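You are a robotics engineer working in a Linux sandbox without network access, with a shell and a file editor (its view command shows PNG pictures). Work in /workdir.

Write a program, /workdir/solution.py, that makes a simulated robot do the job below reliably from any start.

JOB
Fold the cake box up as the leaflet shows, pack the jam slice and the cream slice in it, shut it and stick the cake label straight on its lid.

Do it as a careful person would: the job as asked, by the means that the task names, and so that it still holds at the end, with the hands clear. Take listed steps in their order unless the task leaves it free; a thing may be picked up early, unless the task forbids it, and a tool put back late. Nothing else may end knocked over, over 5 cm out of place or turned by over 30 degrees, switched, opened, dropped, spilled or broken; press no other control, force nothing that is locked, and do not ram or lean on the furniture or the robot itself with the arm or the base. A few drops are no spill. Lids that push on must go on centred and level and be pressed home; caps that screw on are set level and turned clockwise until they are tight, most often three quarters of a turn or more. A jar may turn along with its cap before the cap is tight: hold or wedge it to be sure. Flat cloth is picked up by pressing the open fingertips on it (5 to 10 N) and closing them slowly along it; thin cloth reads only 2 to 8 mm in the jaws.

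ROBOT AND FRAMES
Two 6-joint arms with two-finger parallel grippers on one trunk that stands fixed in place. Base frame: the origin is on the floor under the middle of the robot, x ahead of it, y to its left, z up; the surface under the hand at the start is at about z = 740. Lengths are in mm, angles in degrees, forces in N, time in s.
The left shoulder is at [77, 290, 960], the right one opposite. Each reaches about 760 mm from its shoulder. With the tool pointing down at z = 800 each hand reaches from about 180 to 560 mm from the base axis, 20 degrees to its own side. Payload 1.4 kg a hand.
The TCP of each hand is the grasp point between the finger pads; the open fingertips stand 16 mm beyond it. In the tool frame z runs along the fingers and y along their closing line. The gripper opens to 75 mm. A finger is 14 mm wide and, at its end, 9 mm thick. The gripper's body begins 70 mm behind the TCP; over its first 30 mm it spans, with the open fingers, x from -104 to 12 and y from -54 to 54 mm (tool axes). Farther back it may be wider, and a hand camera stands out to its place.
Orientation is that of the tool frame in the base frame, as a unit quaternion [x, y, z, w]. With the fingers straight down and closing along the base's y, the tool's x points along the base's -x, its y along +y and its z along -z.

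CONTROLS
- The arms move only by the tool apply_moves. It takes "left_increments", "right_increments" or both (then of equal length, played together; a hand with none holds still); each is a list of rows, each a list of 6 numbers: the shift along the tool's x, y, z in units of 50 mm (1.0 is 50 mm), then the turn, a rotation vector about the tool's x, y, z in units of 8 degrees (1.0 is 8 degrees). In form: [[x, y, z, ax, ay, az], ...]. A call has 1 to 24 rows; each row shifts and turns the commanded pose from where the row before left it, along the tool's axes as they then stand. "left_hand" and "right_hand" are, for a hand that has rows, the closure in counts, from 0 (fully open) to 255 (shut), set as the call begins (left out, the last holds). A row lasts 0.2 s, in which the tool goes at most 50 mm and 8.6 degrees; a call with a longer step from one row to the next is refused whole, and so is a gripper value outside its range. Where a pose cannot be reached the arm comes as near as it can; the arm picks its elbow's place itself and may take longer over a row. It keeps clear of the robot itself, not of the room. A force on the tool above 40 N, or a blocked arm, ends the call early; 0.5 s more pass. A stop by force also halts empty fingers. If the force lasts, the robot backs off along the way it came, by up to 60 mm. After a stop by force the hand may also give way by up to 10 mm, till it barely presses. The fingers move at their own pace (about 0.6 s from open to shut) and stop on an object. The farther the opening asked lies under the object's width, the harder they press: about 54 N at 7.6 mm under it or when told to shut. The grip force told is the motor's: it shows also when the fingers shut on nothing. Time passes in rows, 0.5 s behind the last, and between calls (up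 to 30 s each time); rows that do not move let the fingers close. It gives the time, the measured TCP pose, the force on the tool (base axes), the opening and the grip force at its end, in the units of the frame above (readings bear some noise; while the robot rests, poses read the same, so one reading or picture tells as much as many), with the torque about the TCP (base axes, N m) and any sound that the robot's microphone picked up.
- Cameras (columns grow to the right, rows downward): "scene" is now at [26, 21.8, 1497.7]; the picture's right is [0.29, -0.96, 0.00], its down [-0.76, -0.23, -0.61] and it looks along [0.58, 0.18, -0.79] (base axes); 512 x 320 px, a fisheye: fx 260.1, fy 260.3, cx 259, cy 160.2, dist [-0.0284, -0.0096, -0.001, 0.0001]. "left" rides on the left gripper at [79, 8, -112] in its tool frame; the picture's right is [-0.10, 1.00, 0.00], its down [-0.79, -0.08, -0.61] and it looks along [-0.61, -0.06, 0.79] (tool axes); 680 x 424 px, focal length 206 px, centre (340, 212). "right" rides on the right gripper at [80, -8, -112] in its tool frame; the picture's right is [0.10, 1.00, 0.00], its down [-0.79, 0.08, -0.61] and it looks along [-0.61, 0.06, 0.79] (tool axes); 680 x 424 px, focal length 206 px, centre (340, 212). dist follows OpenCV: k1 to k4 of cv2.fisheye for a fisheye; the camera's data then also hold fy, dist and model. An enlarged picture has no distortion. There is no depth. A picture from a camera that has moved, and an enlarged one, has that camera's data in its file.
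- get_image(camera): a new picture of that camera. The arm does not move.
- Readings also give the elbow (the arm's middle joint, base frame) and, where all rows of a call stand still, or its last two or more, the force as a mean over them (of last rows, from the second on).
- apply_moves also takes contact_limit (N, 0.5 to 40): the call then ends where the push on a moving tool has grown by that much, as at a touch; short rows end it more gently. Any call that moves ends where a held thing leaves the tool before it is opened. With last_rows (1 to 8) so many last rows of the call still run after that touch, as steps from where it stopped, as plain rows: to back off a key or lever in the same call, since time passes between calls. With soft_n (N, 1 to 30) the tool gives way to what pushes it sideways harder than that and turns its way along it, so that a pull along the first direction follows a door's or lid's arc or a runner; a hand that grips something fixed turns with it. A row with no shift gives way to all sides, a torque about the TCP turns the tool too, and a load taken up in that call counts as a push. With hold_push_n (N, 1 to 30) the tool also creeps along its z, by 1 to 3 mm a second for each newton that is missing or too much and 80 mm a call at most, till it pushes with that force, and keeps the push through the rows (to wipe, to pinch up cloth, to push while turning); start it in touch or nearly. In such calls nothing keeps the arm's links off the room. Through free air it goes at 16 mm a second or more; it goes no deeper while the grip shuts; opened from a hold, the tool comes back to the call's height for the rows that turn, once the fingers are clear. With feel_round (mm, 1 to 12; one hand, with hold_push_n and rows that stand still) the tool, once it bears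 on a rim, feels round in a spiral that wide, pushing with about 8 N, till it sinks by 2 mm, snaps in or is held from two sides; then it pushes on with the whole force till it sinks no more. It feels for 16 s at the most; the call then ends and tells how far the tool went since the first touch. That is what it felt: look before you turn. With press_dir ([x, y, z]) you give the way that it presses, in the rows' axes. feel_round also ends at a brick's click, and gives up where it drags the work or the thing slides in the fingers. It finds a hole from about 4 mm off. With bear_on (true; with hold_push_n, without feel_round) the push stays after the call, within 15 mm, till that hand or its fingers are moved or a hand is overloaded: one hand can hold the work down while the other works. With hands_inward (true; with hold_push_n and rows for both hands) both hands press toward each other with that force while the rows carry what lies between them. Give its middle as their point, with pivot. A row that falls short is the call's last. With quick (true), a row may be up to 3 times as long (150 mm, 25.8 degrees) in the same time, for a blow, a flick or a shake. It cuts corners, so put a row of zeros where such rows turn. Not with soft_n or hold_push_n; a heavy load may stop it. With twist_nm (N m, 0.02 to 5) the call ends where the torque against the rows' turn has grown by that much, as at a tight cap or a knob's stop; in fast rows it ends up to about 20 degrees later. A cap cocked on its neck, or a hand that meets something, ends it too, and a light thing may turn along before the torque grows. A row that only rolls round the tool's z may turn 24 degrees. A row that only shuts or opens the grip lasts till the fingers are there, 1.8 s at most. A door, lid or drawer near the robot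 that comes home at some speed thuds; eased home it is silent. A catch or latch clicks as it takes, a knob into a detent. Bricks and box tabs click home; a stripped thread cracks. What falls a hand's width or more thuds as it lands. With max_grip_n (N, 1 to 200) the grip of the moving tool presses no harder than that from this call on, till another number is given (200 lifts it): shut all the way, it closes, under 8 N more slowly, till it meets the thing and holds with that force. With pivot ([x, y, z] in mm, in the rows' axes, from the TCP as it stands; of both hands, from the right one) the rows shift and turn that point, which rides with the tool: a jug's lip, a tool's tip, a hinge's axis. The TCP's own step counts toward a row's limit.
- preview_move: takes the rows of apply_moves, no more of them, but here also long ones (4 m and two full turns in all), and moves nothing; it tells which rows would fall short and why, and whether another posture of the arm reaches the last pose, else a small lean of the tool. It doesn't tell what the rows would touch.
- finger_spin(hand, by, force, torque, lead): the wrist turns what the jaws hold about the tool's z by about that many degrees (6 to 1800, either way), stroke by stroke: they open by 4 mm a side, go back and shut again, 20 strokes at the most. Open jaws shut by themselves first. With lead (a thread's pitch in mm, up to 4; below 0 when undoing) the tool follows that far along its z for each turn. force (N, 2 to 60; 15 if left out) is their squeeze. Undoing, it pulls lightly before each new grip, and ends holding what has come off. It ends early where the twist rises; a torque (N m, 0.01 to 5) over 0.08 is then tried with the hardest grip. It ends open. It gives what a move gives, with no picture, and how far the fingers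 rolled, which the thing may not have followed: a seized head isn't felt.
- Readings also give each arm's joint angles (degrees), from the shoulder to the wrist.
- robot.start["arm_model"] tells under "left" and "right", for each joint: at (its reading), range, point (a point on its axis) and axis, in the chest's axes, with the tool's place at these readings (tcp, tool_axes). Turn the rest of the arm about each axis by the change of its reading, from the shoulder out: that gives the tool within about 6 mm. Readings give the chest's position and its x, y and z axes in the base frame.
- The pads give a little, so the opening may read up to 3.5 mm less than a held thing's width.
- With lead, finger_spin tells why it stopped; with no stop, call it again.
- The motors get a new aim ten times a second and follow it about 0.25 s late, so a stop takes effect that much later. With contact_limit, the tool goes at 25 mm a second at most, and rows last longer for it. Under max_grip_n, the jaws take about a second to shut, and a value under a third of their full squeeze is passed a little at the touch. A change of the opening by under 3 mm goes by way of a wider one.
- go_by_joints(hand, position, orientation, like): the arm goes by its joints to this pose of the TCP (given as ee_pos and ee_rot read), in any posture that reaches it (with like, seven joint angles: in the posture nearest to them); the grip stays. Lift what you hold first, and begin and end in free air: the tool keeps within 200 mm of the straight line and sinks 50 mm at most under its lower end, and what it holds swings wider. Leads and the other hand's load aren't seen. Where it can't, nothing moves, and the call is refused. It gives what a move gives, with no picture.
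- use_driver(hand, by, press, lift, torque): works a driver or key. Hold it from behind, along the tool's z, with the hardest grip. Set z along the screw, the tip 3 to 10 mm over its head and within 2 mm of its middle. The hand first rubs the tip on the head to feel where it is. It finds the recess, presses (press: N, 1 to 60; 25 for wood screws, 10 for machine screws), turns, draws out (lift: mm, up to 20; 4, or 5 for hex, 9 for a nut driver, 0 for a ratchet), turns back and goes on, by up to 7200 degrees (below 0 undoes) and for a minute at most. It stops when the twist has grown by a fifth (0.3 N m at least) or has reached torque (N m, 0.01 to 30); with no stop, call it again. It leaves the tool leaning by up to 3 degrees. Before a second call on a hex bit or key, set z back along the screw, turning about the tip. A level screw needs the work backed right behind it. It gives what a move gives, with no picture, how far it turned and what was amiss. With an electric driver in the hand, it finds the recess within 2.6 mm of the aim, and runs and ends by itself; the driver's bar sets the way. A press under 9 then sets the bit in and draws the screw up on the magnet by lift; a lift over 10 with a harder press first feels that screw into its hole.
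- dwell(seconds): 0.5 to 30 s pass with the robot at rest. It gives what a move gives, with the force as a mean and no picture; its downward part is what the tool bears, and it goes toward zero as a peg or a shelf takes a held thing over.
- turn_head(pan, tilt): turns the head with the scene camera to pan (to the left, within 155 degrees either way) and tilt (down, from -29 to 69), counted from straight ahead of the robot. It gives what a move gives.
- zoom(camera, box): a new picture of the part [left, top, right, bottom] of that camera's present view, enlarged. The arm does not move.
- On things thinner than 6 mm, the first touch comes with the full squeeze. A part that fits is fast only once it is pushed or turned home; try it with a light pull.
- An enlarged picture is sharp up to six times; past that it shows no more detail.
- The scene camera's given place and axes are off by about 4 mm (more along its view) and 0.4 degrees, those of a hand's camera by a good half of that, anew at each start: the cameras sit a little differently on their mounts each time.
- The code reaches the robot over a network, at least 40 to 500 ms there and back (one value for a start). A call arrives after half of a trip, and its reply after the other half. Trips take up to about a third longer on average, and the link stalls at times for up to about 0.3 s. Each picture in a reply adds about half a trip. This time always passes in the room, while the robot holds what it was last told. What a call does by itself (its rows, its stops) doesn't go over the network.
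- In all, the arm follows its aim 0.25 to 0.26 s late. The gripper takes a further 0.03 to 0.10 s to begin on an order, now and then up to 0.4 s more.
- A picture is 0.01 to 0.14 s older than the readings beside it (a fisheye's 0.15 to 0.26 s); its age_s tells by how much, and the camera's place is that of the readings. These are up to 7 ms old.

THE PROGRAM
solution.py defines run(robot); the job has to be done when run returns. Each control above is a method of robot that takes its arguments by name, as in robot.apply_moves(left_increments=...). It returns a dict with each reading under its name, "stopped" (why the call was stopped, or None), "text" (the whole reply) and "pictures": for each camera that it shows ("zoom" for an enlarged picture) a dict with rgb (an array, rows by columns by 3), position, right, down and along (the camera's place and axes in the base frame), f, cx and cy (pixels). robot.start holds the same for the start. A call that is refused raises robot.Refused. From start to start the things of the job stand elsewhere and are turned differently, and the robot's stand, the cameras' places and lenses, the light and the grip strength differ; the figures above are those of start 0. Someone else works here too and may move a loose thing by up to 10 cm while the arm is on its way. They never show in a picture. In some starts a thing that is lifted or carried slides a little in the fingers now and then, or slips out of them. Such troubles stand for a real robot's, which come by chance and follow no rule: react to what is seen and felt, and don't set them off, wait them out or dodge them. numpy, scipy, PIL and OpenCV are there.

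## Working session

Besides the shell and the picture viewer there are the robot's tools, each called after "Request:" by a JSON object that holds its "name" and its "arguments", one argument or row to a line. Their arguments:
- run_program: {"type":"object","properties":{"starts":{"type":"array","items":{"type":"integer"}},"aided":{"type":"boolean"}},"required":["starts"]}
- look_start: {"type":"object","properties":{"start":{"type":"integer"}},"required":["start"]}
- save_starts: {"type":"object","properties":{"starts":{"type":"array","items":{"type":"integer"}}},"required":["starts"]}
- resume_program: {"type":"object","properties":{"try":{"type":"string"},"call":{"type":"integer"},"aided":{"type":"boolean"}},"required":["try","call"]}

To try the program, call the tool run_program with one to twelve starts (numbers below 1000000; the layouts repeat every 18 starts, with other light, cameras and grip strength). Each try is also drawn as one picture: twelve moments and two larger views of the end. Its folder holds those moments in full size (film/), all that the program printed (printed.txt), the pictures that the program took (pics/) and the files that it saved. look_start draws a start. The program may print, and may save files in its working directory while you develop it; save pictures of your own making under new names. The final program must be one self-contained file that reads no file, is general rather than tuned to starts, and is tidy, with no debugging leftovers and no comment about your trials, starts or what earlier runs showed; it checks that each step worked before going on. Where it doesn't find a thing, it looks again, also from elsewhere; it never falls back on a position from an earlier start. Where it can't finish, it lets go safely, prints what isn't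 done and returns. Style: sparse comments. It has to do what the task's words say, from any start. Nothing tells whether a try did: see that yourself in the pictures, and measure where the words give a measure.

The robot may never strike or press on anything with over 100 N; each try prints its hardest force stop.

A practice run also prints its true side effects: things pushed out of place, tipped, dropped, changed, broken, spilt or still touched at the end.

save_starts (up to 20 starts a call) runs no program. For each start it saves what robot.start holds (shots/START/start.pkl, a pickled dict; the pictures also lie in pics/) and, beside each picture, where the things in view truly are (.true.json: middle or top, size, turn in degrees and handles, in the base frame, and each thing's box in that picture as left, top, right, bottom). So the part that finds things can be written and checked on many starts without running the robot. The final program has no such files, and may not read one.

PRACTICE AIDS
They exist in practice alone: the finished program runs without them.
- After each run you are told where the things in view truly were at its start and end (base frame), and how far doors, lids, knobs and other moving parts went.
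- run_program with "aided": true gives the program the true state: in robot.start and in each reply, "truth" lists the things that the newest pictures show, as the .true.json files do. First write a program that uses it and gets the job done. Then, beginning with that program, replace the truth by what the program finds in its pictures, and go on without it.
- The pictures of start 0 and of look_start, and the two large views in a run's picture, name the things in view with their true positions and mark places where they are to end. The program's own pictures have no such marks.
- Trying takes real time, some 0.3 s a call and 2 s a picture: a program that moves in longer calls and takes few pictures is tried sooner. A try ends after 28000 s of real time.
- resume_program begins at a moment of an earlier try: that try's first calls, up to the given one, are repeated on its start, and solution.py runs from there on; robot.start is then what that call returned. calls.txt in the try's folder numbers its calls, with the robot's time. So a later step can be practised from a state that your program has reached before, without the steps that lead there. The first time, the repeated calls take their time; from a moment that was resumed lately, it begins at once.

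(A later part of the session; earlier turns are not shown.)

```bash
cd /workdir; cat dev/f2.py | head -420
```

```text
'# ---- creasing the blank'
def release(b,h):
    """Lets go of what the hand holds or pins down, by the way noted for it."""
    before,gap,after=b.exits.pop(h)
    if before: b.go(h,*before); b.grip(h,gap)
    b.go(h,25,*after)
def pin(b,h,P,R,N,side,up=80):
    """Holds the card down at P with the force N."""
    spot=(0,8*side,16); b.go(h,tip(P+Z*70,R,spot),35,tip(P+Z*6,R,spot),gap=0); b.settle(h); unmoved(b); peek(b,h)
    b.exits[h]=((),0,[tip(P,R,spot,-Z*3),tip(P+Z*8,R,spot),45,tip(P+Z*up,R,spot)]); b.go(h,15,tip(P,R,spot,-Z*4),tip(P,R,spot,-Z*N))
def against(b,h,*way,share=.6,turn=8.5):
    """One hand works while the other, which pins the card, pushes back."""
    p,R,F,spot=b.aim[OTHER[h]]
    b.path(**{h:way,OTHER[h]:[(p,R,Z*F[2]-w[2]*(share,share,0),spot) for w in way if not np.isscalar(w)]},turn=turn)
def arc(hinge,out,camera,spot=-8):
    """Way points round a hinge: angle, radius, height, the tool's lean, and forces inward, down and onward."""
    R=frame(-Z,camera); spot=(0,spot*np.sign(R[:,1]@out),16)
    def point(a,r,up=0,lean=-3,inward=0,down=0,onward=0):
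        d=out*cosd(a)+Z*sind(a)
        return tip(hinge+d*r+Z*up,rot(cross(Z,out),lean)@R,spot,-d*inward-Z*down+(Z*cosd(a)-out*sind(a))*onward)
    return point
def lift(b,h,f,L,*then,push=7):
    """Raises a flat panel of length L by pushing on its edge."""
    b.go(h,f(0,L+8,65),35,f(0,L+8,5),gap=0); b.settle(h,2); peek(b,h); edge=f(0,L,0,-3,push+1,4)
    against(b,h,8,f(0,L+8,0,-3,0,5),f(0,L,0,-3,3,5),edge,edge,5,f(6,L,0,-3,push),f(12,L,0,-1,push),8,f(20,L,0,7,push),f(30,L,0,18,push),*[f(*p) for p in then],turn=6)
def side_flap(b,h,v):
    """Creases the inner wall on this hand's side; it then stands upright and serves as a handle."""
    W,U,Vv=look(b,*HANDS); k=np.sign(Vv[0]); U,Vv=U*k,Vv*k; s=SIDE[h]; g=OTHER[h]; end='r' if s*k>0 else 'l'; R=frame(-Z,-Vv); L=55.3
    touch(b,end+'ow',end+'wt',end+'iw'); tell(b,end+'ow',end+'wt',end+'iw')
    b.move(**{h:tip(W(k*s*215,k*v,110),R),g:tip(W(k*s*20,k*v,110),rot(Vv,-s*30)@R)})
    pin(b,g,W(k*s*98,k*v,1.5),rot(Vv,-s*48)@R,11,s); b.expect(**{end+'wt':(70,30),end+'iw':(4,8)})
    shut_jaws,wide,half=(arc(W(k*s*138,k*v,0),s*U,-Vv,spot) for spot in(-8,29,24)); a=41; lift(b,h,shut_jaws,L,(a,L,0,30,4.5))
    for _ in range(3):
        short=TABLE+34-b.at(h)[2]
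        if short<1.2: break
        a+=1.6*short; against(b,h,8,shut_jaws(a,L,0,34,4))
    st(b,'lift',h); against(b,h,15,shut_jaws(27,L+13,0,18))
    '# the inner finger keeps the outer wall down, so that the right crease takes the bend'
    b.go(h,25,wide(0,L+10,22,6),wide(0,L+10,5,2.5),gap=58); b.settle(h); st(b,'rest',h)
    meet=((0,L+8,0,2.2,0,4),(0,L,0,2.2,2,4),(0,L,0,2.2,6,3),(0,L,0,2.2,6,3)); rise=((18,L,0,20,4.5),(24,54,0,32,3.5),(30,52,0,44,2.5),(37,46,0,53,1.5))
    against(b,h,8,*[wide(*p) for p in meet],5,wide(6,L,0,4,6),wide(12,L,0,11,5),8,*[wide(*p) for p in rise],turn=6)
    b.go(h,8,half(42,32,0,55,1.5,0,1),half(44,18,0,55,2,0,2),gap=48); st(b,44,h)
    over=((62,19,0,55,-1,0,2.5),(85,22,0,55,-1.5,0,2.5),(104,25,0,55,-1.5,0,3),(120,26,0,55,-1.5,0,3),(129,26,0,57,-1,0,3)); b.go(h,8,*[half(*p) for p in over])
    b.go(h,15,shut_jaws(132,36,0,56,0,0,3),gap=0); b.go(h,8,shut_jaws(144,31,0,48,0,0,4),shut_jaws(155,26,0,42,0,0,6)); st(b,155,h)
    b.go(h,15,*[shut_jaws(*p) for p in((140,28,0,42),(110,32,0,38),(70,45,0,30))],30,shut_jaws(65,90,0,20)); touch(b,**{end+'wt':78,end+'iw':4}); release(b,g); st(b,'flap',h)
    confirm(b,*HANDS,**{end+'wt':48})
def lid_wing(b,h):
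    W,U,Vv=look(b,*HANDS); s=SIDE[h]; g=OTHER[h]; hinge=h[0]+'lw'; R=rot(Vv,-s*35)@rot(U,12)@frame(-Z,-Vv); f=arc(W(s*77.3,148,0),s*U,-Vv); r=34
    touch(b,hinge); tell(b,hinge,'l')
    b.move(**{h:f(0,52,70),g:tip(W(-s*5,123,80),R)}); pin(b,g,W(s*4,123,1.5),R,12,s); b.expect(**{hinge:(90,35)})
    rise=((45,44,0,26,5,0,.5),(58,44,0,35,4,0,1),(70,42,0,35,3,0,1.5),(85,38,0,35,2,0,2),(100,r,0,33,1,0,2)); lift(b,h,f,44.1,*rise,push=6); st(b,95,h)
    b.go(h,8,f(120,r,0,30,0,0,2),f(145,r,0,33,0,0,3),f(163,r,2,33,0,4)); st(b,173,h); force=4
    for _ in range(3):
        high=b.at(h)[2]-TABLE-5.6
        if high<1: break
        force+=1.5+.3*high; b.go(h,8,f(167,r,2,33,0,force),hold=1); st(b,round(force),h)
    b.go(h,15,f(130,r,0,30),f(85,r+3,0,20),30,f(75,75,0,10)); touch(b,**{hinge:90}); release(b,g); st(b,'wing',h)
    confirm(b,*HANDS,**{hinge:74})
def start_front(b):
    """Raises the front wall a little; it is creased hard once the back wall is done."""
    W,U,Vv=look(b,*HANDS); f=arc(W(-22,-46,0),-Vv,-U); R=rot(U,-35)@frame(-Z,-U); touch(b,'fw'); tell(b,'fw','lfe','rfe')
    b.move(left=tip(W(-22,40,100),R),right=f(0,60,90)); pin(b,'left',W(-22,22,1.5),R,16,1); b.expect(fw=(40,18),lfe=(-10,10),rfe=(-10,10))
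    lift(b,'right',f,52,(45,52,0,28,6,0,1),(58,52,0,40,4,0,2),(70,48,0,42,3,0,3),(78,45,0,42,1,0,4)); st(b,75,'right')
    b.go('right',15,f(50,50,0,42),f(30,64,0,35),30,f(50,100,0,10)); touch(b,fw=42); release(b,'left'); st(b,'front','right'); confirm(b,*HANDS,fw=22)
def tuck_flap(b):
    W,U,Vv=look(b,*HANDS); f=arc(W(-22,187.6,0),Vv,-U); R=frame(-Z,-U); touch(b,'tf'); tell(b,'bw','l','tf')
    b.move(left=f(0,55,65),right=tip(W(-22,-10,85),rot(U,20)@R)); pin(b,'right',W(-22,138,1.5),rot(U,35)@R,16,-1); b.expect(tf=(50,22))
    rise=((45,46,0,26,6,0,1),(58,46,0,35,4,0,2),(70,44,0,35,3,0,3),(85,40,0,35,2,0,4),(100,36,0,33,1,0,5),(112,35,0,30,0,0,6)); lift(b,'left',f,46.4,*rise); st(b,110,'left')
    b.go('left',12,f(80,38,0,25),f(45,44,0,25),25,f(40,80,5,25)); release(b,'right'); touch(b,tf=58); confirm(b,*HANDS,tf=28)
def back_wall(b):
    """Leads the lid by its tuck flap so that the back wall creases hard and the lid stays bent back."""
    W,U,Vv=look(b,*HANDS); h='left'; R=frame(-Z,-U); start=np.cumsum([b.A[n] for n in('bw','l','tf')]); e=slant(Vv); tell(b,'fw','bw','l','tf','rbe')
    def f(wall,lid,flap,push=0,onward=0,r=22):
        P=W(-22,46,.7)+52*e(wall)+89.6*e(lid)+r*e(flap)
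        return tip(P,rot(U,flap-90)@rot(Vv,-15)@R,F=-push*e(lid)+onward*e(lid+90))
    def lead(*way):
        against(b,h,18,*[f(*p) for p in way],share=.5,turn=7); touch(b,'tf','l',bw=min(way[-1][0],162),l=way[-1][1]-way[-1][0],tf=way[-1][2]-way[-1][1]); st(b,way[-1],h)
    b.move(left=f(*start,r=85),right=tip(W(-22,-10,105),rot(U,20)@R)); pin(b,'right',W(-26,-16,1.5),rot(U,33)@R,18,-1); touch(b,'tf','l')
    b.go(h,f(*start,r=62),gap=24); b.settle(h); peek(b,h); b.go(h,15,f(*start)); b.grip(h,0,35); st(b,'grip',h)
    b.expect(bw=(72,20),l=(-58,15),tf=(46,8),lbe=(-22,12),rbe=(-22,12))
    if start[0]<30:
        lead((15,22,60,-2,1),(35,47,72,-2,1),(58,70,88,-2,1),(78,88,96,-1,1)); lead((65,65,82,-1,0),(45,35,55,0,-1),(35,12,36,2,-1)); lead((48,2,36,5))
    lead((65,0,45,6),(90,8,55,7,-1),(112,22,66,8,-1)); lead((135,40,74,9,-1),(155,50,78,11,-1)); lead(*[(165,56,76,14,0)]*3)
    lead((155,50,80,7),(135,40,84,4),(112,22,92,2),(95,0,100,2)); lead((92,20,100),(90,45,100,0,1))
    b.grip(h,30); b.go(h,f(90,40,95,r=65)); touch(b,bw=76,l=-58,tf=50,lbe=-22,rbe=-22); release(b,'right'); st(b,'back',h); confirm(b,*HANDS,bw=60)
def front_wall(b):
    W,U,Vv=look(b,*HANDS); a=max(b.A['fw'],25); h='right'; f=arc(W(-32,-46,0),-Vv,-U); R=rot(U,-9)@frame(-Z,-U); touch(b,'fw'); tell(b,'fw','lfe','rfe','bw','l')
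    over=[tip(W(-62,v,z),rot(Vv,-12)@R) for v,z in((120,170),(40,165))]; b.path(left=[*over,tip(W(-32,14,105),R)],right=[f(a-12,75,10,48)])
    pin(b,'left',W(-32,24,1.5),R,16,1,105); b.exits['left'][2].extend(over[::-1]); b.expect(fw=(85,15),lfe=(-32,8),rfe=(-32,8))
    b.go(h,15,f(a-12,52,0,48),8,f(a,44,0,48,0,0,1),f(max(a,65),41,0,48,0,0,3),f(95,40,0,48,0,0,5),f(120,40,0,48,0,0,6)); st(b,120,h)
    b.go(h,8,f(145,40,0,46,0,0,7),f(170,40,6,44,0,8),f(170,40,6,44,0,14),hold=2); st(b,168,h)
    b.go(h,15,f(160,40,6,44,0,5),f(130,40,0,46),f(85,42,0,46),30,f(75,80,0,40)); touch(b,fw=88,lfe=-36,rfe=-36); release(b,'left'); st(b,'front',h); confirm(b,*HANDS,fw=76)
'# ---- moving the blank about'
def handle_at(b,end):
    """Where along the box open jaws come down round the upright inner wall."""
    top=b.A[end+'wt']
    return np.clip(137.9+4.7*cosd(top)+38*cosd(top+b.A[end+'iw']),130,165)
def track(b,start,goal,A):
    """Places and axes of the box on its way, kept between the robot and the leaflet."""
    P=np.vstack(corners(A)); way=[]
    for t in np.linspace(0,1,9):
        O=start[0]+(goal[0]-start[0])*t; B=rot(Z,start[1]+(goal[1]-start[1])*t); x=P@B[0]
        if 0<t<1: O[0]=max(min(O[0],b.table['foot']-x.max()),180-x.min())
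        way.append((O,B))
    return way
def slide_box(b,h,s,goal):
    """Slides the box to a place and turn, by the inner wall at its right (s = 1) or left end."""
    look(b,*HANDS); way=track(b,(b.O,goal[1]+turned(heading(b.B)-goal[1])),goal,b.A); u=handle_at(b,'r' if s>0 else 'l'); touch(b,'riw','liw'); tell(b)
    def f(O,B,up=0,u=141):
        toward=np.sign((shoulder(h)-O-B[:,0]*s*141)@B[:,0])
        for lean in range(0,22,3):
            Q=B@rot(Y,toward*lean)@rot(X,18*(b.A['bw']>30)); w=tip(O+B@V(s*u,0,2)+Q@Z*(26+up),Q@frame(-Z,-s*SIDE[h]*Y))
            if slack(h,*w[:2])>8: break
        return w
    b.go(h,f(*way[0],50,u),f(*way[0],32,u),gap=45); b.settle(h); unmoved(b); peek(b,h); b.go(h,15,f(*way[0],0,u)); b.grip(h,0,20); b.O,b.B=way[-1]; touch(b,*PANELS)
    b.go(h,35,*[f(*w) for w in way[1:]],turn=7,hold=1); b.grip(h,45); touch(b); b.go(h,f(*way[-1],55)); st(b,'carried',h); look(b,*HANDS)
    if norm(b.O-goal[0])>28 or abs(turned(heading(b.B)-goal[1]))>12: raise Upset('the box did not follow the hand')
def feeder_points(b):
    P,yaw=b.things[LABEL]
    return P+V(*[(u,v,0) for u in np.linspace(-60,60,5) for v in np.linspace(-35,108,5)])@rot(Z,yaw).T
def first_hand(b):
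    """The hand with more room at its side flap."""
    O,B=b.O,b.B; feeder=(feeder_points(b)-O)@B
    if B[0,1]<0 or((feeder[:,0]<335)&(abs(feeder[:,1]-15)<130)).any(): return 'left'
    room={h:slack(h,*tip(O+B@V(s*175,-18,30),B@rot(Y,s*52)@frame(-Z,-Y))[:2]) for h,s in SIDE.items()}
    return 'right' if room['left']<min(3,room['right']) else 'left'
def stages(b):
    """Where the blank lies for the flaps, for the walls and for the rest."""
    feeder=feeder_points(b); edge=b.table['edge']
    def place(x,y,yaw,near,far,right,depth):
        x=min(x,b.table['foot']-depth); close=feeder[(feeder[:,0]>x-near)&(feeder[:,0]<x+far),1]
        return V(x,max([y,*close+right]),TABLE),yaw
    return [place(max(315,edge+14),-10,-90,110,140,325,238),place(max(355,edge+70),-70,0,130,90,260,160),place(max(360,edge+70),-10,-90,130,240,280,180)]
def free_room(b,stops,hands):
    """The table's points in steps of 5 mm, and how far each is from where the blank and the left hand will be."""
    def block(u0,u1,v0,v1): return V((u0,v0,0),(u1,v0,0),(u1,v1,0),(u0,v1,0))
    k=np.sign(b.B[0,1]); flaps=((b.O,b.B*(k,k,1)),(stops[-3][0],rot(Z,-90))); taken=[stops[-2][0]+block(-60,60,187,285)]
    taken+=[O+block(-290,0,-50,100)@B.T for h,(O,B) in zip(hands,flaps) if h=='left']
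    for start,goal in zip([(b.O,heading(b.B))]+stops,stops): taken+=[O+P@B.T for O,B in track(b,start,goal,{}) for P in corners({})]
    free=np.ones((200,200),np.uint8)
    for P in taken: cv2.fillConvexPoly(free,np.round((P[:,:2]+(0,300))/5).astype(np.int32),0)
    return *np.meshgrid(np.arange(0,1000.,5),np.arange(-300,700.,5)),cv2.distanceTransform(free,cv2.DIST_L2,5)*5
'# ---- the slices'
def slice_grip(turn,lean): return rot(Z,turn)@rot(Y,-lean)@DOWN
def in_reach(P,R):
    P=V(*P[:2],TABLE+7)
    return all(slack('left',*tip(P+Z*z,R)[:2])>6 for z in(0,55)) and not on_deck(*tip(P,R)[:2])
def grasps(P,yaw,leans,skews=(0,)):
    """The turns and leans with which the left hand can take a slice, the best first."""
    turns=[t for skew in skews for t in sorted(turned(yaw+skew+k) for k in(0,180)) if abs(t+25)<120]
    return [(turn,lean) for lean in leans for turn in turns if in_reach(P,slice_grip(turn,lean))]
def check_grip(b,name):
    if not 32<b.gap('left')<50: del b.exits['left']; raise Upset(f'the {name} is not in the fingers')
def take_slice(b,name,choices):
    if not choices: raise Upset(f'the {name} is out of reach')
    h='left'; R=slice_grip(*choices[0]); P=V(*b.things[name][0][:2],TABLE+7); touch(b,'base','low','lwt','liw'); note('  take',name,P,choices[0])
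    b.go(h,tip(P+Z*90,R),tip(P+Z*45,R),gap=68); b.settle(h); P=close_look(b,h,name)-Z*20; b.go(h,15,tip(P,R)); b.grip(h,0,8)
    b.exits[h]=((25,tip(P+Z*90,R),tip(P+Z*8,R),tip(P,R)),68,[tip(P+Z*90,R)]); b.go(h,35,tip(P+Z*55,R)); note('  gap',b.gap(h)); check_grip(b,name)
    return choices[0]
def make_room(b,name,x,y,room,least=55):
    """Sets the slice down elsewhere if it is in the blank's way, or lies badly for packing."""
    P,yaw=locate(b,name); other=b.things[SLICES[name==SLICES[0]]][0]
    if room.flat[np.hypot(x-P[0],y-P[1]).argmin()]>least and grasps(P,yaw,(20,)): return
    barred=(x<max(b.table['edge']+55,310))|(x>540)|(y<100)|(y>min(b.table['wall']-100,470))|(np.hypot(x-other[0],y-other[1])<105)
    k=(np.minimum(room,75)-.05*np.hypot(x-400,y-330)-1e3*barred).argmax(); Q=V(x.flat[k],y.flat[k],TABLE+7)
    turn,lean=take_slice(b,name,grasps(P,yaw,(0,15,25,35,45))+grasps(P,yaw,(15,25,35,45),(15,-15,30,-30,40,-40)))
    turn=max((0,-25,25,-50,-75,-100),key=lambda t:in_reach(Q,slice_grip(t,lean))); R=slice_grip(turn,lean); note('  to',Q,turn,'room',room.flat[k])
    b.go('left',35,tip(Q+Z*55,R)); check_grip(b,name); b.exits['left']=((35,tip(Q+Z*8,R),tip(Q,R),tip(Q,R)),68,[48,tip(Q+Z*90,R)]); release(b,'left'); b.things[name]=(Q+Z*20,turn)
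    if norm((locate(b,name)[0]-Q)[:2])>35: raise Upset(f'the {name} is not where it was put')
def bring_over(b,h,way):
    """Carries what the hand holds over the box; again if the box is moved meanwhile."""
    start=b.aim[h]
    for _ in range(3):
        W,U,Vv=look(b); b.go(h,35,*way(W,Vv))
        if not moved(b): return W
        b.go(h,35,*way(W,Vv)[::-1],start)
    raise Upset('the box does not stay in place')
def in_box(b,name):
    at=(locate(b,name)[0]-b.O)@b.B; note('  in box',at)
    return abs(at[0])<68 and abs(at[1])<28
def pack(b,name,u):
    h='left'; b.stow(h); look(b,'right')
    if in_box(b,name): return
    lean=take_slice(b,name,grasps(*b.things[name],(20,28,12),(0,10,-10,25,-25)))[1]; touch(b); p,R=b.aim[h][:2]; b.go(h,35,(p+Z*30,R))
    def way(W,Vv): return [tip(W(*P),slice_grip(heading(b.B)+90,lean)) for P in((-190,-8,95),(u,2,88),(u,2,66))]
    Q=bring_over(b,h,way)(u,2,8.5); R=slice_grip(heading(b.B)+90,lean); check_grip(b,name); b.settle(h,2); peek(b,h)
    b.go(h,15,tip(Q+Z*6,R)); b.settle(h); b.exits[h]=((8,tip(Q,R),tip(Q,R)),50,[tip(Q+Z*90,R)]); note('  down',b.gap(h)); release(b,h); peek(b,h); b.things[name]=(Q+Z*20,heading(b.B)+90)
    if not in_box(b,name): raise Upset(f'the {name} is not in the box')
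'# ---- setting up the tray'
def hold_front(b,h,u,lean=39,down=9,angle=88,x=None):
    """Takes the front wall and presses the box down by it; with x, draws the box there first."""
    if h in b.exits: return
    W,U,Vv=look(b,*HANDS); start=min(b.A['fw'],90); s=SIDE[h]; touch(b,'fw'); tell(b,'fw','bw')
    def f(a,back=0,down=0):
        R=rot(U,90-a)@rot(Vv,s*lean)@frame(-Z,s*U)
        return tip(b.O+b.B@V(s*u,-46-28*cosd(a),28*sind(a))-R[:,2]*back+Z*back*.3,R,F=-Z*down)
    b.go(h,f(start,65),f(start,32),gap=30); b.settle(h); unmoved(b); peek(b,h); b.go(h,15,f(start)); b.grip(h,0,30)
    if x: b.O=V(x,*b.O[1:]); start=angle; touch(b,*PANELS); b.go(h,20,f(start)); b.settle(h,2); touch(b,'fw')
    b.exits[h]=([f(87)],24,[f(86,35),f(86,70)]); b.expect(fw=(87,2.5)); b.go(h,10,f(start,0,4),f(angle,0,down),turn=4); touch(b,fw=angle-2); st(b,'held',h)
def finger_depth(R,n,height):
    """How far the shut fingers stand out from their tip's middle along n, up to this height above it."""
    P=V(*[(x,y*(8+.3*d),-d) for d in range(0,50,3) for x in(7.5,-7.5-.84*d) for y in(1,-1)])@R.T
    return (P[P[:,2]<height]@n).max()
def ear(b,h,wall):
    """Sweeps the ear of the front ('f') or back ('b') wall round into the box."""
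    hold_front(b,OTHER[h],47 if h=='right' else 44); W,U,Vv=look(b,h); s=SIDE[h]; t=1 if wall=='b' else -1; hinge=h[0]+wall+'e'; a=min(b.A[hinge],-10); upright=b.A[wall+'w']; Q=rot(U,t*(upright-90))
    touch(b,**{wall+'w':upright,hinge:a}); tell(b,wall+'w',hinge,h[0]+'lw','l')
    def f(a,roll,near,out,z,r,force=0,up=0):
        d,n=(Q@(s*U*cosd(x)-t*Vv*sind(x)) for x in(a,a+90)); R=expm(cross(Z,s*U*out-Vv*near))@frame(-Z,s*U*sind(roll)-Vv*cosd(roll))
        P=W(s*83.3,t*46,.7)+d*r+Q@Z*z-n*(.8+finger_depth(R,n,43-z))-R[:,2]*up
        return tip(P,R,F=n*force+Z*(20<a<130 and force>0))
    if wall=='f':
        first=(a-18,55,5,7,24,28); half=((a+5,55,7,10,24,28,.5),(0,55,14,20,24,28,1),(30,50,18,21,24,28,1.5),(60,35,20,14,24,28,1.5),(90,15,19,5,24,28,1.7))
        rest=((120,12,15,3,25,28,1.7),(148,14,8,2,27,28,2),(175,16,3,1,27,28,2.5)); off=((150,14,8,2,27,28),(115,12,15,3,25,28),(80,15,19,5,24,28),(62,20,19,7,26,28))
    else:
        z=20 if upright>82 else 13; first=(a-13,112,-10,33,25,35); half=((a+5,104,-8,30,25,33,.5),(10,80,0,22,26,30,1),(40,45,15,16,26,30,1.7),(68,10,27,14,25,32,2.2),(95,-15,33,14,24,33,2.5))
        rest=((122,-22,36,10,z+2,33,2.7),(148,-15,38,4,z,33,2.7),(174,0,38,0,z,32,2.7)); off=((150,-15,38,4,z,33),(115,-22,36,10,z+2,33),(80,-5,30,14,24,33),(62,10,27,14,26,32))
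    b.go(h,f(*first,up=70),f(*first,up=32),gap=0); b.settle(h); peek(b,h); b.go(h,15,f(*first)); b.expect(**{hinge:(88,35)}); touch(b,wall+'w',hinge); st(b,'at',h)
    if wall=='b' and h=='right': b.expect(bw=(62,10),lbe=(-10,8))
    b.go(h,12,*[f(*p) for p in half]); st(b,90,h); b.go(h,10,*[f(*p) for p in rest],hold=1); st(b,170,h)
    b.go(h,15,*[f(*p) for p in off]); touch(b,wall+'w',hinge,**{hinge:88}); b.go(h,25,f(*off[-1],up=60)); peek(b,h); st(b,'ear',h); touch(b); confirm(b,h,**{hinge:68})
def hold_back(b,h):
    """Stands the back wall upright by the ear at the end that is still flat."""
    W,U,Vv=look(b,h); s=SIDE[h]; start,bent=b.A['bw'],b.A[h[0]+'be']; touch(b,bw=start,**{h[0]+'be':bent})
    def along(a): return s*U*cosd(a)-Vv*sind(a)
    def f(angle,bent=-10,up=0,down=0):
        R=rot(U,max(angle-90,(angle-90)*.4))@rot(cross(Z,along(-10)),24)@frame(-Z,along(-10))
        return tip(W(s*83.3,46,.7)+rot(U,angle-90)@(along(bent)*27+Z*24)-R[:,2]*up,R,F=-Z*down)
    b.go(h,f(start,bent,70),f(start,bent,35),gap=36); b.settle(h); peek(b,h); b.go(h,15,f(start,bent)); touch(b,'bw',h[0]+'be'); b.go(h,f(start+3),gap=14); b.grip(h,0,45); st(b,'ear held',h)
    b.exits[h]=([f(85)],24,[f(85,up=35),f(85,up=70)]); b.expect(bw=(86,2.5)); touch(b,'bw',h[0]+'be',bw=86)
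    b.go(h,6,f(82,down=5),f(97,down=9),turn=4,hold=2); st(b,'upright',h); b.go(h,6,f(86,down=4),turn=4,hold=1); st(b,'eased',h)
def start_side(b,h):
    """Pulls the outer wall off the table by the inner wall."""
    W,U,Vv=look(b,h); s=SIDE[h]
    def f(a,lean,up=0):
        Q=rot(Vv,-s*lean)
        return tip(W(s*(85.6+53*cosd(a)),-8,53*sind(a))+Q@Z*(24+up),Q@rot(U,15)@frame(-Z,-Vv))
    R=f(0,-6)[1]; P=W(s*handle_at(b,h[0]),-8,24); touch(b,*[h[0]+n for n in('ow','wt','iw')]); b.go(h,tip(P+Z*65,R),tip(P+Z*38,R),gap=42); b.settle(h); peek(b,h); b.go(h,15,tip(P,R)); b.grip(h,0,25)
    touch(b,*[h[0]+n for n in('fe','be','ow','wt','iw')]); b.go(h,12,f(0,0),f(20,5),f(40,10),f(58,12)); st(b,'pull',h); b.go(h,15,f(40,12),f(25,12)); b.grip(h,30); b.go(h,25,f(25,0,25))
def side_wall(b,h):
    """Raises the outer wall, rolls the inner wall over the ears and pinches its tab into the slot."""
    g=OTHER[h]; hold_front(b,g,47 if h=='right' else 44); W,U,Vv=look(b,h); s=SIDE[h]; start=b.A[h[0]+'ow']; tell(b,'fw','bw',*[h[0]+n for n in('fe','be','ow','wt','iw')])
    def f(u,z,lean,gap,inward=0,down=0):
        return tip(W(s*u,-4,z),rot(Vv,s*lean)@rot(U,22)@frame(-Z,-Vv),(0,-s*gap/2,16),-s*U*inward-Z*down)
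    def outside(a,push): return f(86.3+52.3*cosd(a),52.3*sind(a)-11,0,75,push,-1)
    def expect(**hinges): b.expect(**{h[0]+n:prior for n,prior in hinges.items()})
    if start<15: start_side(b,h); b.go(h,25,f(168,82,0,75))
    b.go(h,25,f(150,78,0,75),f(147,62,0,75),gap=75); peek(b,h); b.go(h,25,f(147,8,0,75)); st(b,'free',h); expect(ow=(88,3),wt=(90,5),iw=(80,8),fe=(89,2),be=(89,2))
    b.go(h,7,outside(22,0),outside(22,4),outside(40,4),outside(58,3),outside(75,2)); st(b,75,h); b.go(h,8,f(92,42,0,75,1),f(88,42,20,75),f(88,43,45,75)); st(b,'tilt',h)
    b.go(h,f(88,43,45,40),gap=40,hold=1); b.go(h,8,f(88,40,0,40,0,1),f(88,26,0,40,0,2),f(88,3,0,40,0,4),f(88,2,0,40,0,7),hold=1); st(b,'down',h)
    clicks=b.clicks; b.exits[h]=([f(86.5,3,0,6,0,1)],18,[20,f(92,40,0,18),40,f(92,90,0,18)])
    for gap in(28,18,11):
        b.go(h,4,f(87,3,0,gap,0,2),gap=gap,hold=2); st(b,gap,h)
        if gap==18 and h=='right':
            touch(b,'fw','bw',**{'r'+n:88 for n in('ow','wt','iw')}); release(b,g); hold_back(b,g); touch(b,*[h[0]+n for n in('fe','be','ow','wt','iw')]); st(b,gap,h)
    for force in(5,8,3,6):
        if b.clicks>clicks: break
        b.go(h,5,f(87,13,0,11),gap=11); b.grip(h,0,force); st(b,'pinch',h)
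        for down in(4+force,8+force):
            if b.clicks==clicks: b.go(h,4,f(86.5,3,0,6,0,down),hold=3); st(b,'slide',h)
        b.go(h,f(86.5,3,0,6,0,1))
    b.exits[h]=([b.aim[h]],*b.exits[h][1:]); touch(b,*[h[0]+n for n in('fe','be','ow','wt','iw')],**{h[0]+n:90 for n in('fe','be','ow','wt','iw')}); release(b,h); peek(b,h); st(b,'side',h)
    if h=='right': touch(b,'bw','lbe'); release(b,g)
    if b.clicks>clicks: expect(ow=(89.5,2),wt=(93,3),iw=(86,3))
    else: expect(ow=(75,15),iw=(70,15))
    touch(b); confirm(b,*[k for k in HANDS if k not in b.exits],**{h[0]+'ow':80,h[0]+'iw':70})
def wing_in(b,h):
    """Pushes the lid's wing back upright if it has been knocked outward."""
    hinge=h[0]+'lw'; b.expect(**{hinge:(90,12)}); W,U,Vv=look(b,h); s=SIDE[h]; e=slant(Vv); wall=b.A['bw']; lid=wall+b.A['l']; tell(b,hinge,'l','bw')
    def f(a,r):
        P=W(s*(78+r*cosd(a)),46,0)+52*e(wall)+52*e(lid)+e(lid+90)*r*sind(a)
        return tip(P,rot(Vv,s*24)@rot(U,12)@frame(-Z,-Vv),(0,-8*s,16))
    if b.A[hinge]<85:
        touch(b,hinge); b.go(h,25,f(62,62),f(52,38),gap=0); b.settle(h); b.go(h,8,f(75,31),f(92,30),f(108,30),hold=1); st(b,'wing in',h)
        b.go(h,15,f(85,31),f(60,40),30,f(62,75)); st(b,'wing',h); confirm(b,h,**{hinge:76})
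'# ---- the lid and its label'
def follow(b,h,bias,across,*way,gap=None):
    """Goes through the way points and makes up, across the given axis, for what the load holds the fingers back."""
    for p,R,F,spot in way:
        for _ in range(4):
            b.go(h,8,(p+bias,R,F,spot),turn=5,gap=gap); miss=p+R@V(*spot)-b.at(h); miss-=across*(miss@across); bias=np.clip(bias+.8*miss,-25,25)
            if norm(miss)<1.6: break
        st(b,np.round(b.B.T@bias)[1:],h)
    return bias
def shut_lid(b):
    """Bends the tuck flap in, wedges the lid's corner between the fingers and leads it down into the box."""
    look(b,*HANDS); h='left' if b.O[1]>15 else 'right'; s=SIDE[h]; hold_front(b,OTHER[h],42,42,4,90,max(350,b.table['edge']+60))
    W,U,Vv=look(b,h); e=slant(Vv); hinge=W(s*36,46,.7)+52*e(b.A['bw']); lid,flap=b.A['bw']+b.A['l'],b.A['tf']; tell(b,'fw','bw','l','tf','llw','rlw')
    def tool(lean): return rot(U,lean)@rot(Vv,s*15)@frame(-Z,s*U)
    far=np.sign(tool(0)[:,1]@Vv)
    def edge(lid,flap,lean,force=0,shift=0): return tip(hinge+89.6*e(lid)+46.4*e(lid+flap)+shift,tool(lean),(7.5,-far*34,3),-force*e(lid))
    def push(lid,flap,lean,force):
        outer=8*(lid+flap<180+lean); P=hinge+89.6*e(lid)+(29+outer)*e(lid+flap)-.75*e(lid+flap+90)
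        return tip(P,tool(lean),(7.5,-far*(22+outer),16),-force*e(lid))
    def wedge(lid,flap,lean,force,shift=0):
        behind=max(lid-90-lean,0); r=28*cosd(behind)/sind(behind+270+lean-lid-flap); P=hinge+89.6*e(lid)+1.4*e(lid+flap/2-90)+r*e(lid+flap)+Vv*shift
        return tip(P,tool(lean),(7.5,-far*14,16),e(lid+90)-force*e(lid))
    def press(lid,lean,gap,force,up=0): return tip(hinge+Vv*4+62*e(lid)-.75*e(lid+90)+Z*up,tool(lean),(7.5,far*gap/2,16),-Z*force)
    touch(b,'tf','l'); b.go(h,edge(lid,flap,28,0,Vv*20+Z*35),30,edge(lid,flap,28,0,Vv*20-Z*4),gap=44); bias=follow(b,h,np.zeros(3),U,edge(lid,flap,28,0,Vv*8)); peek(b,h)
    b.expect(l=(95,70),tf=(80,18),llw=(88,5),rlw=(88,5))
    bias=follow(b,h,bias,U,edge(lid+1,flap+7,28,1,-Z*3),edge((lid+55)/2,(flap+70)/2,28,1.5),edge(53,71,24,2.5),push(64,87,15,3),push(73,101,6,3.5),push(80,110,-2,4))
    bias=follow(b,h,bias,U,wedge(85,112,-7,4.5),gap=28); touch(b,'fw',l=-3,tf=112); release(b,OTHER[h]); b.aside(OTHER[h]); touch(b,'tf','l','llw','rlw'); glance(b)
    down=((98,114,-8,4.5),(112,116,-3,4),(125,117,10,3,1),(137,118,22,2.5,2),(147,118,30,2,3),(156,114,30,2,4)); bias=follow(b,h,bias,U,*[wedge(*p) for p in down]); touch(b,'tf','l','llw','rlw',l=68,tf=105); glance(b)
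    for lid,lean,gap,force in((160,20,36,2),(163,8,54,2),(172,-5,62,3),(180,-5,62,4)): bias=follow(b,h,bias,U,press(lid,lean,gap,force),gap=gap); touch(b,'tf','l',l=88,tf=90)
    p,*rest=press(180,-5,62,7); b.go(h,6,(p+bias,*rest),hold=2); st(b,'home',h)
    b.go(h,6,press(180,-5,62,0),press(180,-5,62,0,12),30,press(180,-5,62,0,70)); st(b,'shut',h)
    look(b,*HANDS); b.prior.update(l=(b.A['l'],10),tf=(b.A['tf'],10)); confirm(b,l=82)
def take_label(b,h):
    """Bows the label up between the fingers, so that they keep off its glue."""
    b.stow(h); look(b,OTHER[h]); P,yaw=locate(b,LABEL); along=rot(Z,yaw)[:,1]; R=frame(-Z,-along); P=P-along*26
    b.go(h,tip(P+Z*60,R),tip(P+Z*25,R),gap=62); b.settle(h,2); P=close_look(b,h,LABEL)-along*26; b.go(h,tip(P+Z*12,R),8,tip(P+Z*5,R)); b.settle(h,2)
    def depth(): return P[2]-b.at(h)[2]
    for _ in range(5):
        if depth()<3.2: b.nudge(h,-Z*min(4-depth(),6),4)
    '# sinking while the jaws close makes the label bow upward'
    b.grip(h,50); b.exits[h]=((25,tip(P+Z*40,R),8,tip(P,R)),58,[tip(P+Z*60,R)])
    for k in range(4):
        b.nudge(h,-Z*3-along*(k>0),1.2,gap=44,hold=1); note('  sunk',round(depth(),1),b.gap(h))
        if b.gap(h)<45.5 and depth()>6.5: break
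    b.grip(h,38.5,rows=2); b.go(h,8,tip(P+Z*8,R),20,tip(P+Z*40,R)); score=find(b.hand_view(h)[0],LABEL,P+along*26,25,yaw)[0]; note('  left behind',round(score,2))
    if score>.6: del b.exits[h]; raise Upset('the label has stayed on the feeder')
def on_lid(b,c):
    score,P,yaw=find(c,LABEL,b.O+b.B@V(22,0,54),40,heading(b.B),(210,130,145)); note('  label',round(score,2),(P-b.O)@b.B,round(yaw-heading(b.B),1))
    return (P,yaw) if score>.5 else None
def lay_label(b):
    h='right'; take_label(b,h); touch(b,'l'); W=bring_over(b,h,lambda W,Vv:[tip(W(22,-26,z),frame(-Z,-Vv)) for z in(115,80)])
    U,Vv=b.B.T[:2]; R=frame(-Z,-Vv); Q=W(22,-26,54.5); b.settle(h,2); peek(b,h); b.go(h,8,tip(Q,R),tip(Q,R,F=-Z*2)); del b.exits[h]; b.grip(h,48,rows=2); b.grip(h,58,rows=2)
    for _ in range(3):
        b.go(h,10,tip(Q+Z*30,R),hold=1)
        if on_lid(b,b.hand_view(h)[0]): return
        '# it may cling to a finger: wipe its far end on to the lid'
        b.go(h,10,tip(Q+Z*2,R),*[tip(Q,rot(U,-lean)@R,(-7.5,0,16)) for lean in(10,32)],hold=2)
    raise Upset('the label is not on the lid')
def press_label(b):
    h='right'; look(b,*HANDS); found=on_lid(b,b.sight.c)
    if not found: raise Upset('the label is not on the lid')
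    P,yaw=found; along=rot(Z,yaw)[:,1]; R=frame(-Z,-along); touch(b,'l'); b.go(h,tip(P+Z*50,R),gap=12)
    for v in(0,-24,24):
        Q=P+along*v; b.go(h,tip(Q+Z*12,R),hold=1); b.go(h,8,tip(Q,R),tip(Q,R,F=-Z*5),hold=2); b.go(h,15,tip(Q+Z*12,R))
    b.go(h,tip(Q+Z*70,R)); confirm(b,*HANDS,l=82); found=on_lid(b,b.sight.c)
    if not found: raise Upset('the label is not on the lid')
    if abs(found[1]-heading(b.B))>10: raise Undone('the label sits crooked')
```

```bash
cd /workdir; cat dev/f1.py | head -180
```

```text
'# ---- the card'
def mirror(half): return half+[(-u,v) for u,v in half[::-1]]
def panel_table():
    """Each panel's parent, a point on its hinge, the way it lies from there, and its outline."""
    notch=[(10.5*sind(a),-98+10.5*cosd(a)) for a in(0,45,90)]
    corner=[(51.3+22*cosd(a),212.1+22*sind(a)) for a in(0,30,60,90)]
    ear=[(83.3,48.6),(121,48.6),(125.2,53),(125.2,81),(100,95.5),(83.3,97)]
    wing=[(77.3,100.5),(84,101.6),(90.7,104.1),(100.7,111.6),(121.4,138.3),(121.4,167.8),(77.3,182.6)]
    table={'base':(None,None,None,mirror([(85.6,-46),(85.6,46)])),
       'fw':('base',(0,-46),(0,-1),mirror(notch+[(83.3,-98),(83.3,-46)])),
       'bw':('base',(0,46),(0,1),mirror([(83.3,46),(83.3,98)])),
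       'l':('bw',(0,98),(0,1),mirror([(77.3,98),(77.3,187.6)])),
       'tf':('l',(0,187.6),(0,1),mirror([(73.3,187.6)]+corner))}
    for n,s in(('r',1),('l',-1)):
        side=(('fe','fw',83.3,[(u,-v) for u,v in ear]),('be','bw',83.3,ear),('lw','l',77.3,wing),
                ('ow','base',85.6,[(85.6,-47),(137.9,-47),(137.9,47),(85.6,47)]),
                ('wt',n+'ow',137.9,[(137.9,-44.2),(142.6,-44),(142.6,44),(137.9,44.2)]),
                ('iw',n+'wt',142.6,[(142.6,-44),(193.3,-41.2),(193.3,41.2),(142.6,44)]))
        for name,parent,hinge,outline in side: table[n+name]=(parent,(s*hinge,0),(s,0),[(s*u,v) for u,v in outline])
    return table
PANELS=panel_table(); NAMES=list(PANELS); HINGES=NAMES[1:]
def fold(A):
    """Turn and shift of every panel in the box's frame, for the hinge angles A."""
    F={'base':(np.eye(3),Z*.75)}
    for name in HINGES:
        parent,at,out,_=PANELS[name]; R,t=F[parent]; Q=expm(V(out[1],-out[0],0)*A.get(name,0)); hinge=V(*at,0); F[name]=(R@Q,t+R@(hinge-Q@hinge))
    return F
def corners(A): return [V(*PANELS[n][3])@R[:,:2].T+t for n,(R,t) in fold(A).items()]
def panel_map():
    img=np.full((700,820),-1,np.int16)
    for k,panel in enumerate(PANELS.values()): cv2.fillPoly(img,[np.round((V(*panel[3])*2+(409.5,209.5))*16).astype(np.int32)],k,cv2.LINE_8,4)
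    return img
PANEL_MAP=panel_map()
def panel_at(P): return PANEL_MAP[np.clip(P[...,1]*2+210,0,699).astype(int),np.clip(P[...,0]*2+410,0,819).astype(int)]
def edge_points(step):
    """Points on the panels' edges in the flat blank, their outward normals, and their panels."""
    rows=[]
    for k,panel in enumerate(PANELS.values()):
        outline=V(*panel[3]); after=np.roll(outline,-1,0); turn=np.sign((outline[:,0]*after[:,1]-outline[:,1]*after[:,0]).sum())
        for a,d in zip(outline,after-outline):
            n=int(norm(d)/step)
            for t in(np.arange(n)+.5)/max(n,1):
                out=V(d[1],-d[0])*turn/norm(d); beyond=panel_at(a+d*t+out)
                if beyond<0 or PANELS[NAMES[beyond]][0]!=NAMES[k]: rows.append((*(a+d*t),0,*out,0,k))
    rows=V(*rows)
    return rows[:,:3],rows[:,3:6],rows[:,6].astype(int)
def hangs_on(name,hinge): return name is not None and(name==hinge or hangs_on(PANELS[name][0],hinge))
def rides(hinge):
    """Which edge points move when this hinge turns."""
    _,at,out,_=PANELS[hinge]; on_axis=(EDGE_PANEL==NAMES.index(hinge))&(abs((EDGE_AT[:,:2]-at)@out)<.1)
    return np.array([hangs_on(n,hinge) for n in NAMES])[EDGE_PANEL]&~on_axis
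EDGE_AT,EDGE_OUT,EDGE_PANEL=edge_points(4); RIDES={n:rides(n) for n in HINGES}; ON_RIM=panel_at(EDGE_AT+EDGE_OUT*6)<0
'# ---- pictures'
def camera_pose(c): return V(*c['position']),np.column_stack([c['right'],c['down'],c['along']])
def with_pose(c,p,R): return dict(c,position=p,right=R[:,0],down=R[:,1],along=R[:,2])
def project(c,P):
    d=P-c['position']; x,y,z=d@c['right'],d@c['down'],d@c['along']
    if c.get('model')=='fisheye':
        r=np.hypot(x,y)+1e-9; t=np.arctan2(r,z); k=c['dist']; bent=t*(1+k[0]*t**2+k[1]*t**4+k[2]*t**6+k[3]*t**8)
        return np.stack([c['cx']+c['f']*bent*x/r,c['cy']+c['fy']*bent*y/r],-1)
    return np.stack([c['cx']+c['f']*x/z,c['cy']+c['f']*y/z],-1)
def in_view(c,P,margin=0):
    uv=project(c,P)
    return (uv>margin).all(-1)&(uv<V(*c['rgb'].shape[1::-1])-margin).all(-1)&((P-c['position'])@c['along']>15)
def sample(img,uv):
    uv=(uv-.5).astype(np.float32)
    return cv2.remap(img,uv[...,0],uv[...,1],cv2.INTER_LINEAR,borderMode=cv2.BORDER_REPLICATE)
def tones(rgb):
    """Brightness, redness and blueness, on a log scale."""
    L=np.log(rgb.astype(np.float32)+8)
    return np.stack([L[...,1],L[...,0]-L[...,1],L[...,2]-L[...,1]],-1)
def plan_view(c,centre,z,half,mm):
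    """The picture's tones laid on the level z: columns along x, rows along y."""
    g=np.arange(-half,half+mm/2,mm); P=np.stack(np.broadcast_arrays(centre[0]+g,centre[1]+g[:,None],z),-1); blur=mm*c['f']/norm(V(*centre[:2],z)-c['position'])/2.5
    return tones(sample(cv2.GaussianBlur(c['rgb'],(0,0),max(blur,.3)),project(c,P)))*in_view(c,P)[...,None],P
def peak(s): return float(np.clip((s[0]-s[2])/min(2*(s[0]-2*s[1]+s[2]),-1e-9),-.5,.5))
def match(img,pattern,yaws,mm,floor):
    """Best score, offset from the image's middle, and turn of the pattern."""
    n=len(img); mid=(n-1)/2; found=[]
    '# a layer of fixed grain keeps bare places from scoring'
    grain=(np.indices((n,n)).sum(0)%2*2-1).astype(np.float32)*floor; pattern=np.dstack([pattern,np.zeros(pattern.shape[:2])]).astype(np.float32)
    for yaw in yaws:
        turned=cv2.warpAffine(img,cv2.getRotationMatrix2D((mid,mid),float(yaw),1),(n,n),borderMode=cv2.BORDER_REPLICATE)
        S=cv2.matchTemplate(np.dstack([turned,grain]),pattern,cv2.TM_CCOEFF_NORMED); inner=S[1:-1,1:-1]; j,i=np.unravel_index(inner.argmax(),inner.shape); S=S[j:j+3,i:i+3]
        at=V(i+1+peak(S[1]),j+1+peak(S[:,1]))+(V(*pattern.shape[1::-1])-1)/2-mid
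        found.append((float(S[1,1]),rot(Z,yaw)@V(*at*mm,0),float(yaw)))
    k=int(np.argmax([f[0] for f in found])); score,at,yaw=found[k]
    if 0<k<len(found)-1: yaw+=peak([f[0] for f in found[k-1:k+2]])*(yaws[1]-yaws[0])
    return score,at,yaw
def top_view(name,mm,ground):
    """A slice or the label from above, as brightness and redness."""
    fine=4; nx,ny=(int(size/mm) for size in((56,78) if name==LABEL else(68,40)))
    x,y=np.meshgrid(*[(np.arange(n*fine)+.5-n*fine/2)*mm/fine for n in(nx,ny)]); img=np.full((*x.shape,3),(228,220,205),np.uint8)
    if name=='jam slice': img[np.hypot(abs(abs(x)-10.5)-10.5,y)>7]=(165,22,35)
    elif name=='cream slice':
        for half,tall,colour in((14,33,(200,65,60)),(6.5,23,(222,165,150))): img[(np.hypot((abs(x)-16)/half,np.maximum(y+16,0)/tall)<1)&(y>-16)]=colour
    else:
        img[(abs(x)<17)&(y<7)&(y>-25)]=(195,180,170); img[np.hypot(x/7,(y-20)/8)<1]=(185,45,40); img[(abs(x)>24)|(abs(y)>35)]=ground
    return tones(cv2.GaussianBlur(cv2.resize(img,(nx,ny),interpolation=cv2.INTER_AREA),(0,0),.7))[...,:2]
def find(c,name,near,reach,yaw=None,ground=(70,70,70)):
    """Score, place and turn of a slice or the label within reach of near, at its height."""
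    yaws=np.arange(-180,0 if name=='jam slice' else 180,10.) if yaw is None else yaw+np.arange(-30,31,10.)
    for mm,half in((2.5,reach),(1.,8)):
        score,at,yaw=match(plan_view(c,near,near[2],half+50,mm)[0][...,:2].copy(),top_view(name,mm,ground),yaws,mm,.2); near=near+at; yaws=yaw+np.arange(-8,9,2.)
    return score,near,yaw
def silhouette(A,eye,mm):
    """The box with the hinge angles A as it covers the table, seen from eye (box frame)."""
    n=int(256/mm)*2+1; img=np.zeros((n,n),np.uint8)
    for P in corners(A):
        P=eye+(P-eye)*(eye[2]/(eye[2]-P[:,2:])); cv2.fillPoly(img,[np.round((P[:,:2]/mm+n//2)*16).astype(np.int32)],255,cv2.LINE_AA,4)
    return img.astype(np.float32)/255
def find_box(c,near,reach,A,yaws):
    """Score, rough place and turn of the box, from its pink outline."""
    mm=5; level=np.percentile(plan_view(c,(480,0),TABLE,250,10)[0][...,1],20); red=plan_view(c,near,TABLE,reach+260,mm)[0][...,1]-level
    shape=silhouette(A,(c['position']-near)@rot(Z,np.mean(yaws)),mm); score,at,yaw=match(np.clip(np.minimum(red-.12,.9-red)/.15,0,1),shape,yaws,mm,.05)
    return score,near+at,yaw
def step_at(profile,width): return int(np.convolve(profile,np.r_[np.ones(width),-np.ones(width)],'valid').argmax())+width
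def find_table(c,O,B):
    """The table's front edge, the leaflet's foot and the wall on the left."""
    mm=4; view,P=plan_view(c,(500,200),TABLE,520,mm); x,y=P[0,:,0],P[:,0,1]; flat=np.pad(silhouette({},V(0,0,1e3),mm),30); on_blank=((P-O)@B)[...,:2]/mm+len(flat)/2
    card,around=(sample(cv2.dilate(flat,np.ones((r,r))),on_blank)>.3 for r in(7,21)); d=view-np.median(view[around&~card&(P[...,0]>O[0]-60)],0)
    bare=np.exp(-((d[...,1]/.07)**2+(d[...,2]/.07)**2+(np.minimum(d[...,0]+.5,0)/.3)**2))
    known=~card&(d[...,1]<.25)&(abs(y)<300)[:,None]; rows=(bare*known).sum(0)/(known.sum(0)+1); edge=x[step_at(rows[x<400],8)]
    far=(x>edge+300)&(x<edge+590); sheet=(cv2.blur(bare,(3,3))<.5)&(d[...,0]>.15)&(d[...,1]<.25)&~card
    wide=cv2.morphologyEx(sheet.astype(np.uint8),cv2.MORPH_OPEN,np.ones((23,3),np.uint8))[abs(y)<300][:,far].any(0)
    foot=x[far][wide.argmax()]-8 if wide.any() else edge+590
    columns=bare[:,(x>edge+350)&(x<edge+560)].mean(1)
    return dict(edge=float(edge),foot=float(foot),wall=float(y[y>330][step_at(-columns[y>330],8)]))
'# ---- calibration on the flat blank'
def pink_level(c,O,B):
    P=O+EDGE_AT[ON_RIM]@B.T*.7; uv=project(c,P[in_view(c,P)])
    return float(np.percentile(tones(sample(c['rgb'],uv[None]))[0,:,1],65)) if len(uv) else .35
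def pink_edges(c,uv,n,reach,pink):
    """Where the card ends along the normals n through the pixels uv, and whether it does."""
    s=np.arange(-reach-4,reach+4.01,.5); rgb=sample(c['rgb'],uv[:,None]+n[:,None]*s[:,None]).astype(np.float32); red=tones(rgb)[...,1]-pink
    D=rgb[...,0]-np.exp(pink-.35)*rgb[...,1]; fall=(D[:,:-4]-D[:,4:])[:,6:-6]/(rgb.sum(-1)+30)[:,:-16]
    fall*=(red[:,:-16]>-.14)&(red[:,:-16]<.3)&(red[:,16:]<-.18)
    k=np.clip(fall.argmax(1),1,fall.shape[1]-2); before,best,after=(fall[np.arange(len(k)),k+d] for d in(-1,0,1))
    E=uv+n*(s[8:-8][k]+np.clip(.25*(before-after)/np.minimum(before-2*best+after,-1e-6),-.5,.5))[:,None]
    return E,(best>.02)&(E>5).all(1)&(E<V(*c['rgb'].shape[1::-1])-5).all(1)
def finger_mask(c):
    dark=(c['rgb'].astype(int).sum(-1)<170).astype(np.float32); dark[:170]=dark[:,:165]=dark[:,515:]=0
    return cv2.dilate(dark,np.ones((7,7)))
def fit_camera(c,O,B,stiff,mask=None):
    """The camera's true place and axes from the blank's outline, and how many edge points agree."""
    p,R=camera_pose(c); P=O+(EDGE_AT[ON_RIM]+Z*1.5)@B.T; N=EDGE_OUT[ON_RIM]@B.T; pink=pink_level(c,O,B); x=np.zeros(6)
    def moved(x): return with_pose(c,p+x[:3],expm(x[3:]*.3)@R)
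    def misfit(x): return ((project(moved(x),P)-E)*n).sum(1)[ok]
    for reach in(30,16,8,4,3):
        cam=moved(x); uv=project(cam,P); t=project(cam,P+np.cross(Z,N))-uv; n=np.c_[t[:,1],-t[:,0]]/np.hypot(*t.T)[:,None]
        n*=np.sign(((project(cam,P+N)-uv)*n).sum(1))[:,None]; E,ok=pink_edges(c,uv,n,reach,pink); ok&=(P-p)@c['along']>20
        if mask is not None: ok&=sample(mask,E[None])[0]<.5
        for scale in(2,2,6,6,6,6):
            r=misfit(x); J=np.array([(misfit(x+e*.01)-r)/.01 for e in np.eye(6)]).T; w=1/(1+(r*scale/reach)**2)
            x=x-np.linalg.solve(J.T@(J*w[:,None])+np.diag(stiff**2),J.T@(w*r)+stiff**2*x)
    return (*camera_pose(moved(x)),int((abs(r)<1).sum()))
def bundle(shots,O):
    """The blank's shift and turn, then each arm's errors and its camera's mount."""
    spread=np.r_[6,6,.5,np.tile((.45,.15,.25,2.2,1.4,2.4,.6,.9,1.2,1.65,1.65,2.3,.1,.1,.3),2)]
    def misfit(x):
        out=[x/spread]; D=rot(Z,x[2])
        for h,q,at,axes,p,R in shots:
            e=x[3:18] if h=='left' else x[18:]; a,A=true_pose(h,q,e[:9]); cam=A@axes
            out+=[(O+V(*x[:2],0)+D@(p-O)-a-A@at-cam@e[9:12])/.5,logm(D@R@(cam@expm(e[12:])).T)/.1]
        return np.concatenate(out)
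    fit=least_squares(misfit,np.zeros(33),loss='soft_l1',f_scale=3,x_scale=spread,ftol=1e-4)
    note('rms',np.sqrt((fit.fun**2).mean()).round(2),fit.x[:3],fit.x[3:18],fit.x[18:])
    return fit.x
def blank_shots(b,h):
    """Where the hand's camera truly is, in some postures over the blank."""
    s=-SIDE[h]; mid=b.O+b.B@V(0,30,0); x=np.clip(mid[0],330,min(450,b.table['foot']-190)); y=np.clip(mid[1],-60,60); shots=[]
    for dx,dy,z,yaw,side,back in((-70,70,870,0,0,0),(-30,110,850,70,0,0),(-40,40,840,-35,30,0),(0,60,840,20,10,20),(-50,100,830,100,25,5)):
        R=rot(X,-s*side)@rot(Y,-back)@rot(Z,-s*yaw)@DOWN; p=V(max(x+dx,290),y+s*dy,z)
        for _ in range(12):
            q,short=ik(h,p,R)
            if short or q[3]>78: p+=unit(V(77,s*290,z)-p)*15
        b.go(h,(p,R),hold=1); c,at,axes=b.hand_view(h); p,R,agree=fit_camera(c,b.O,b.B,np.full(6,.1),finger_mask(c))
        note(h,agree,end=' ')
        if agree>70: shots.append((h,b.joints(h),at,axes,p,R))
    b.stow(h)
```

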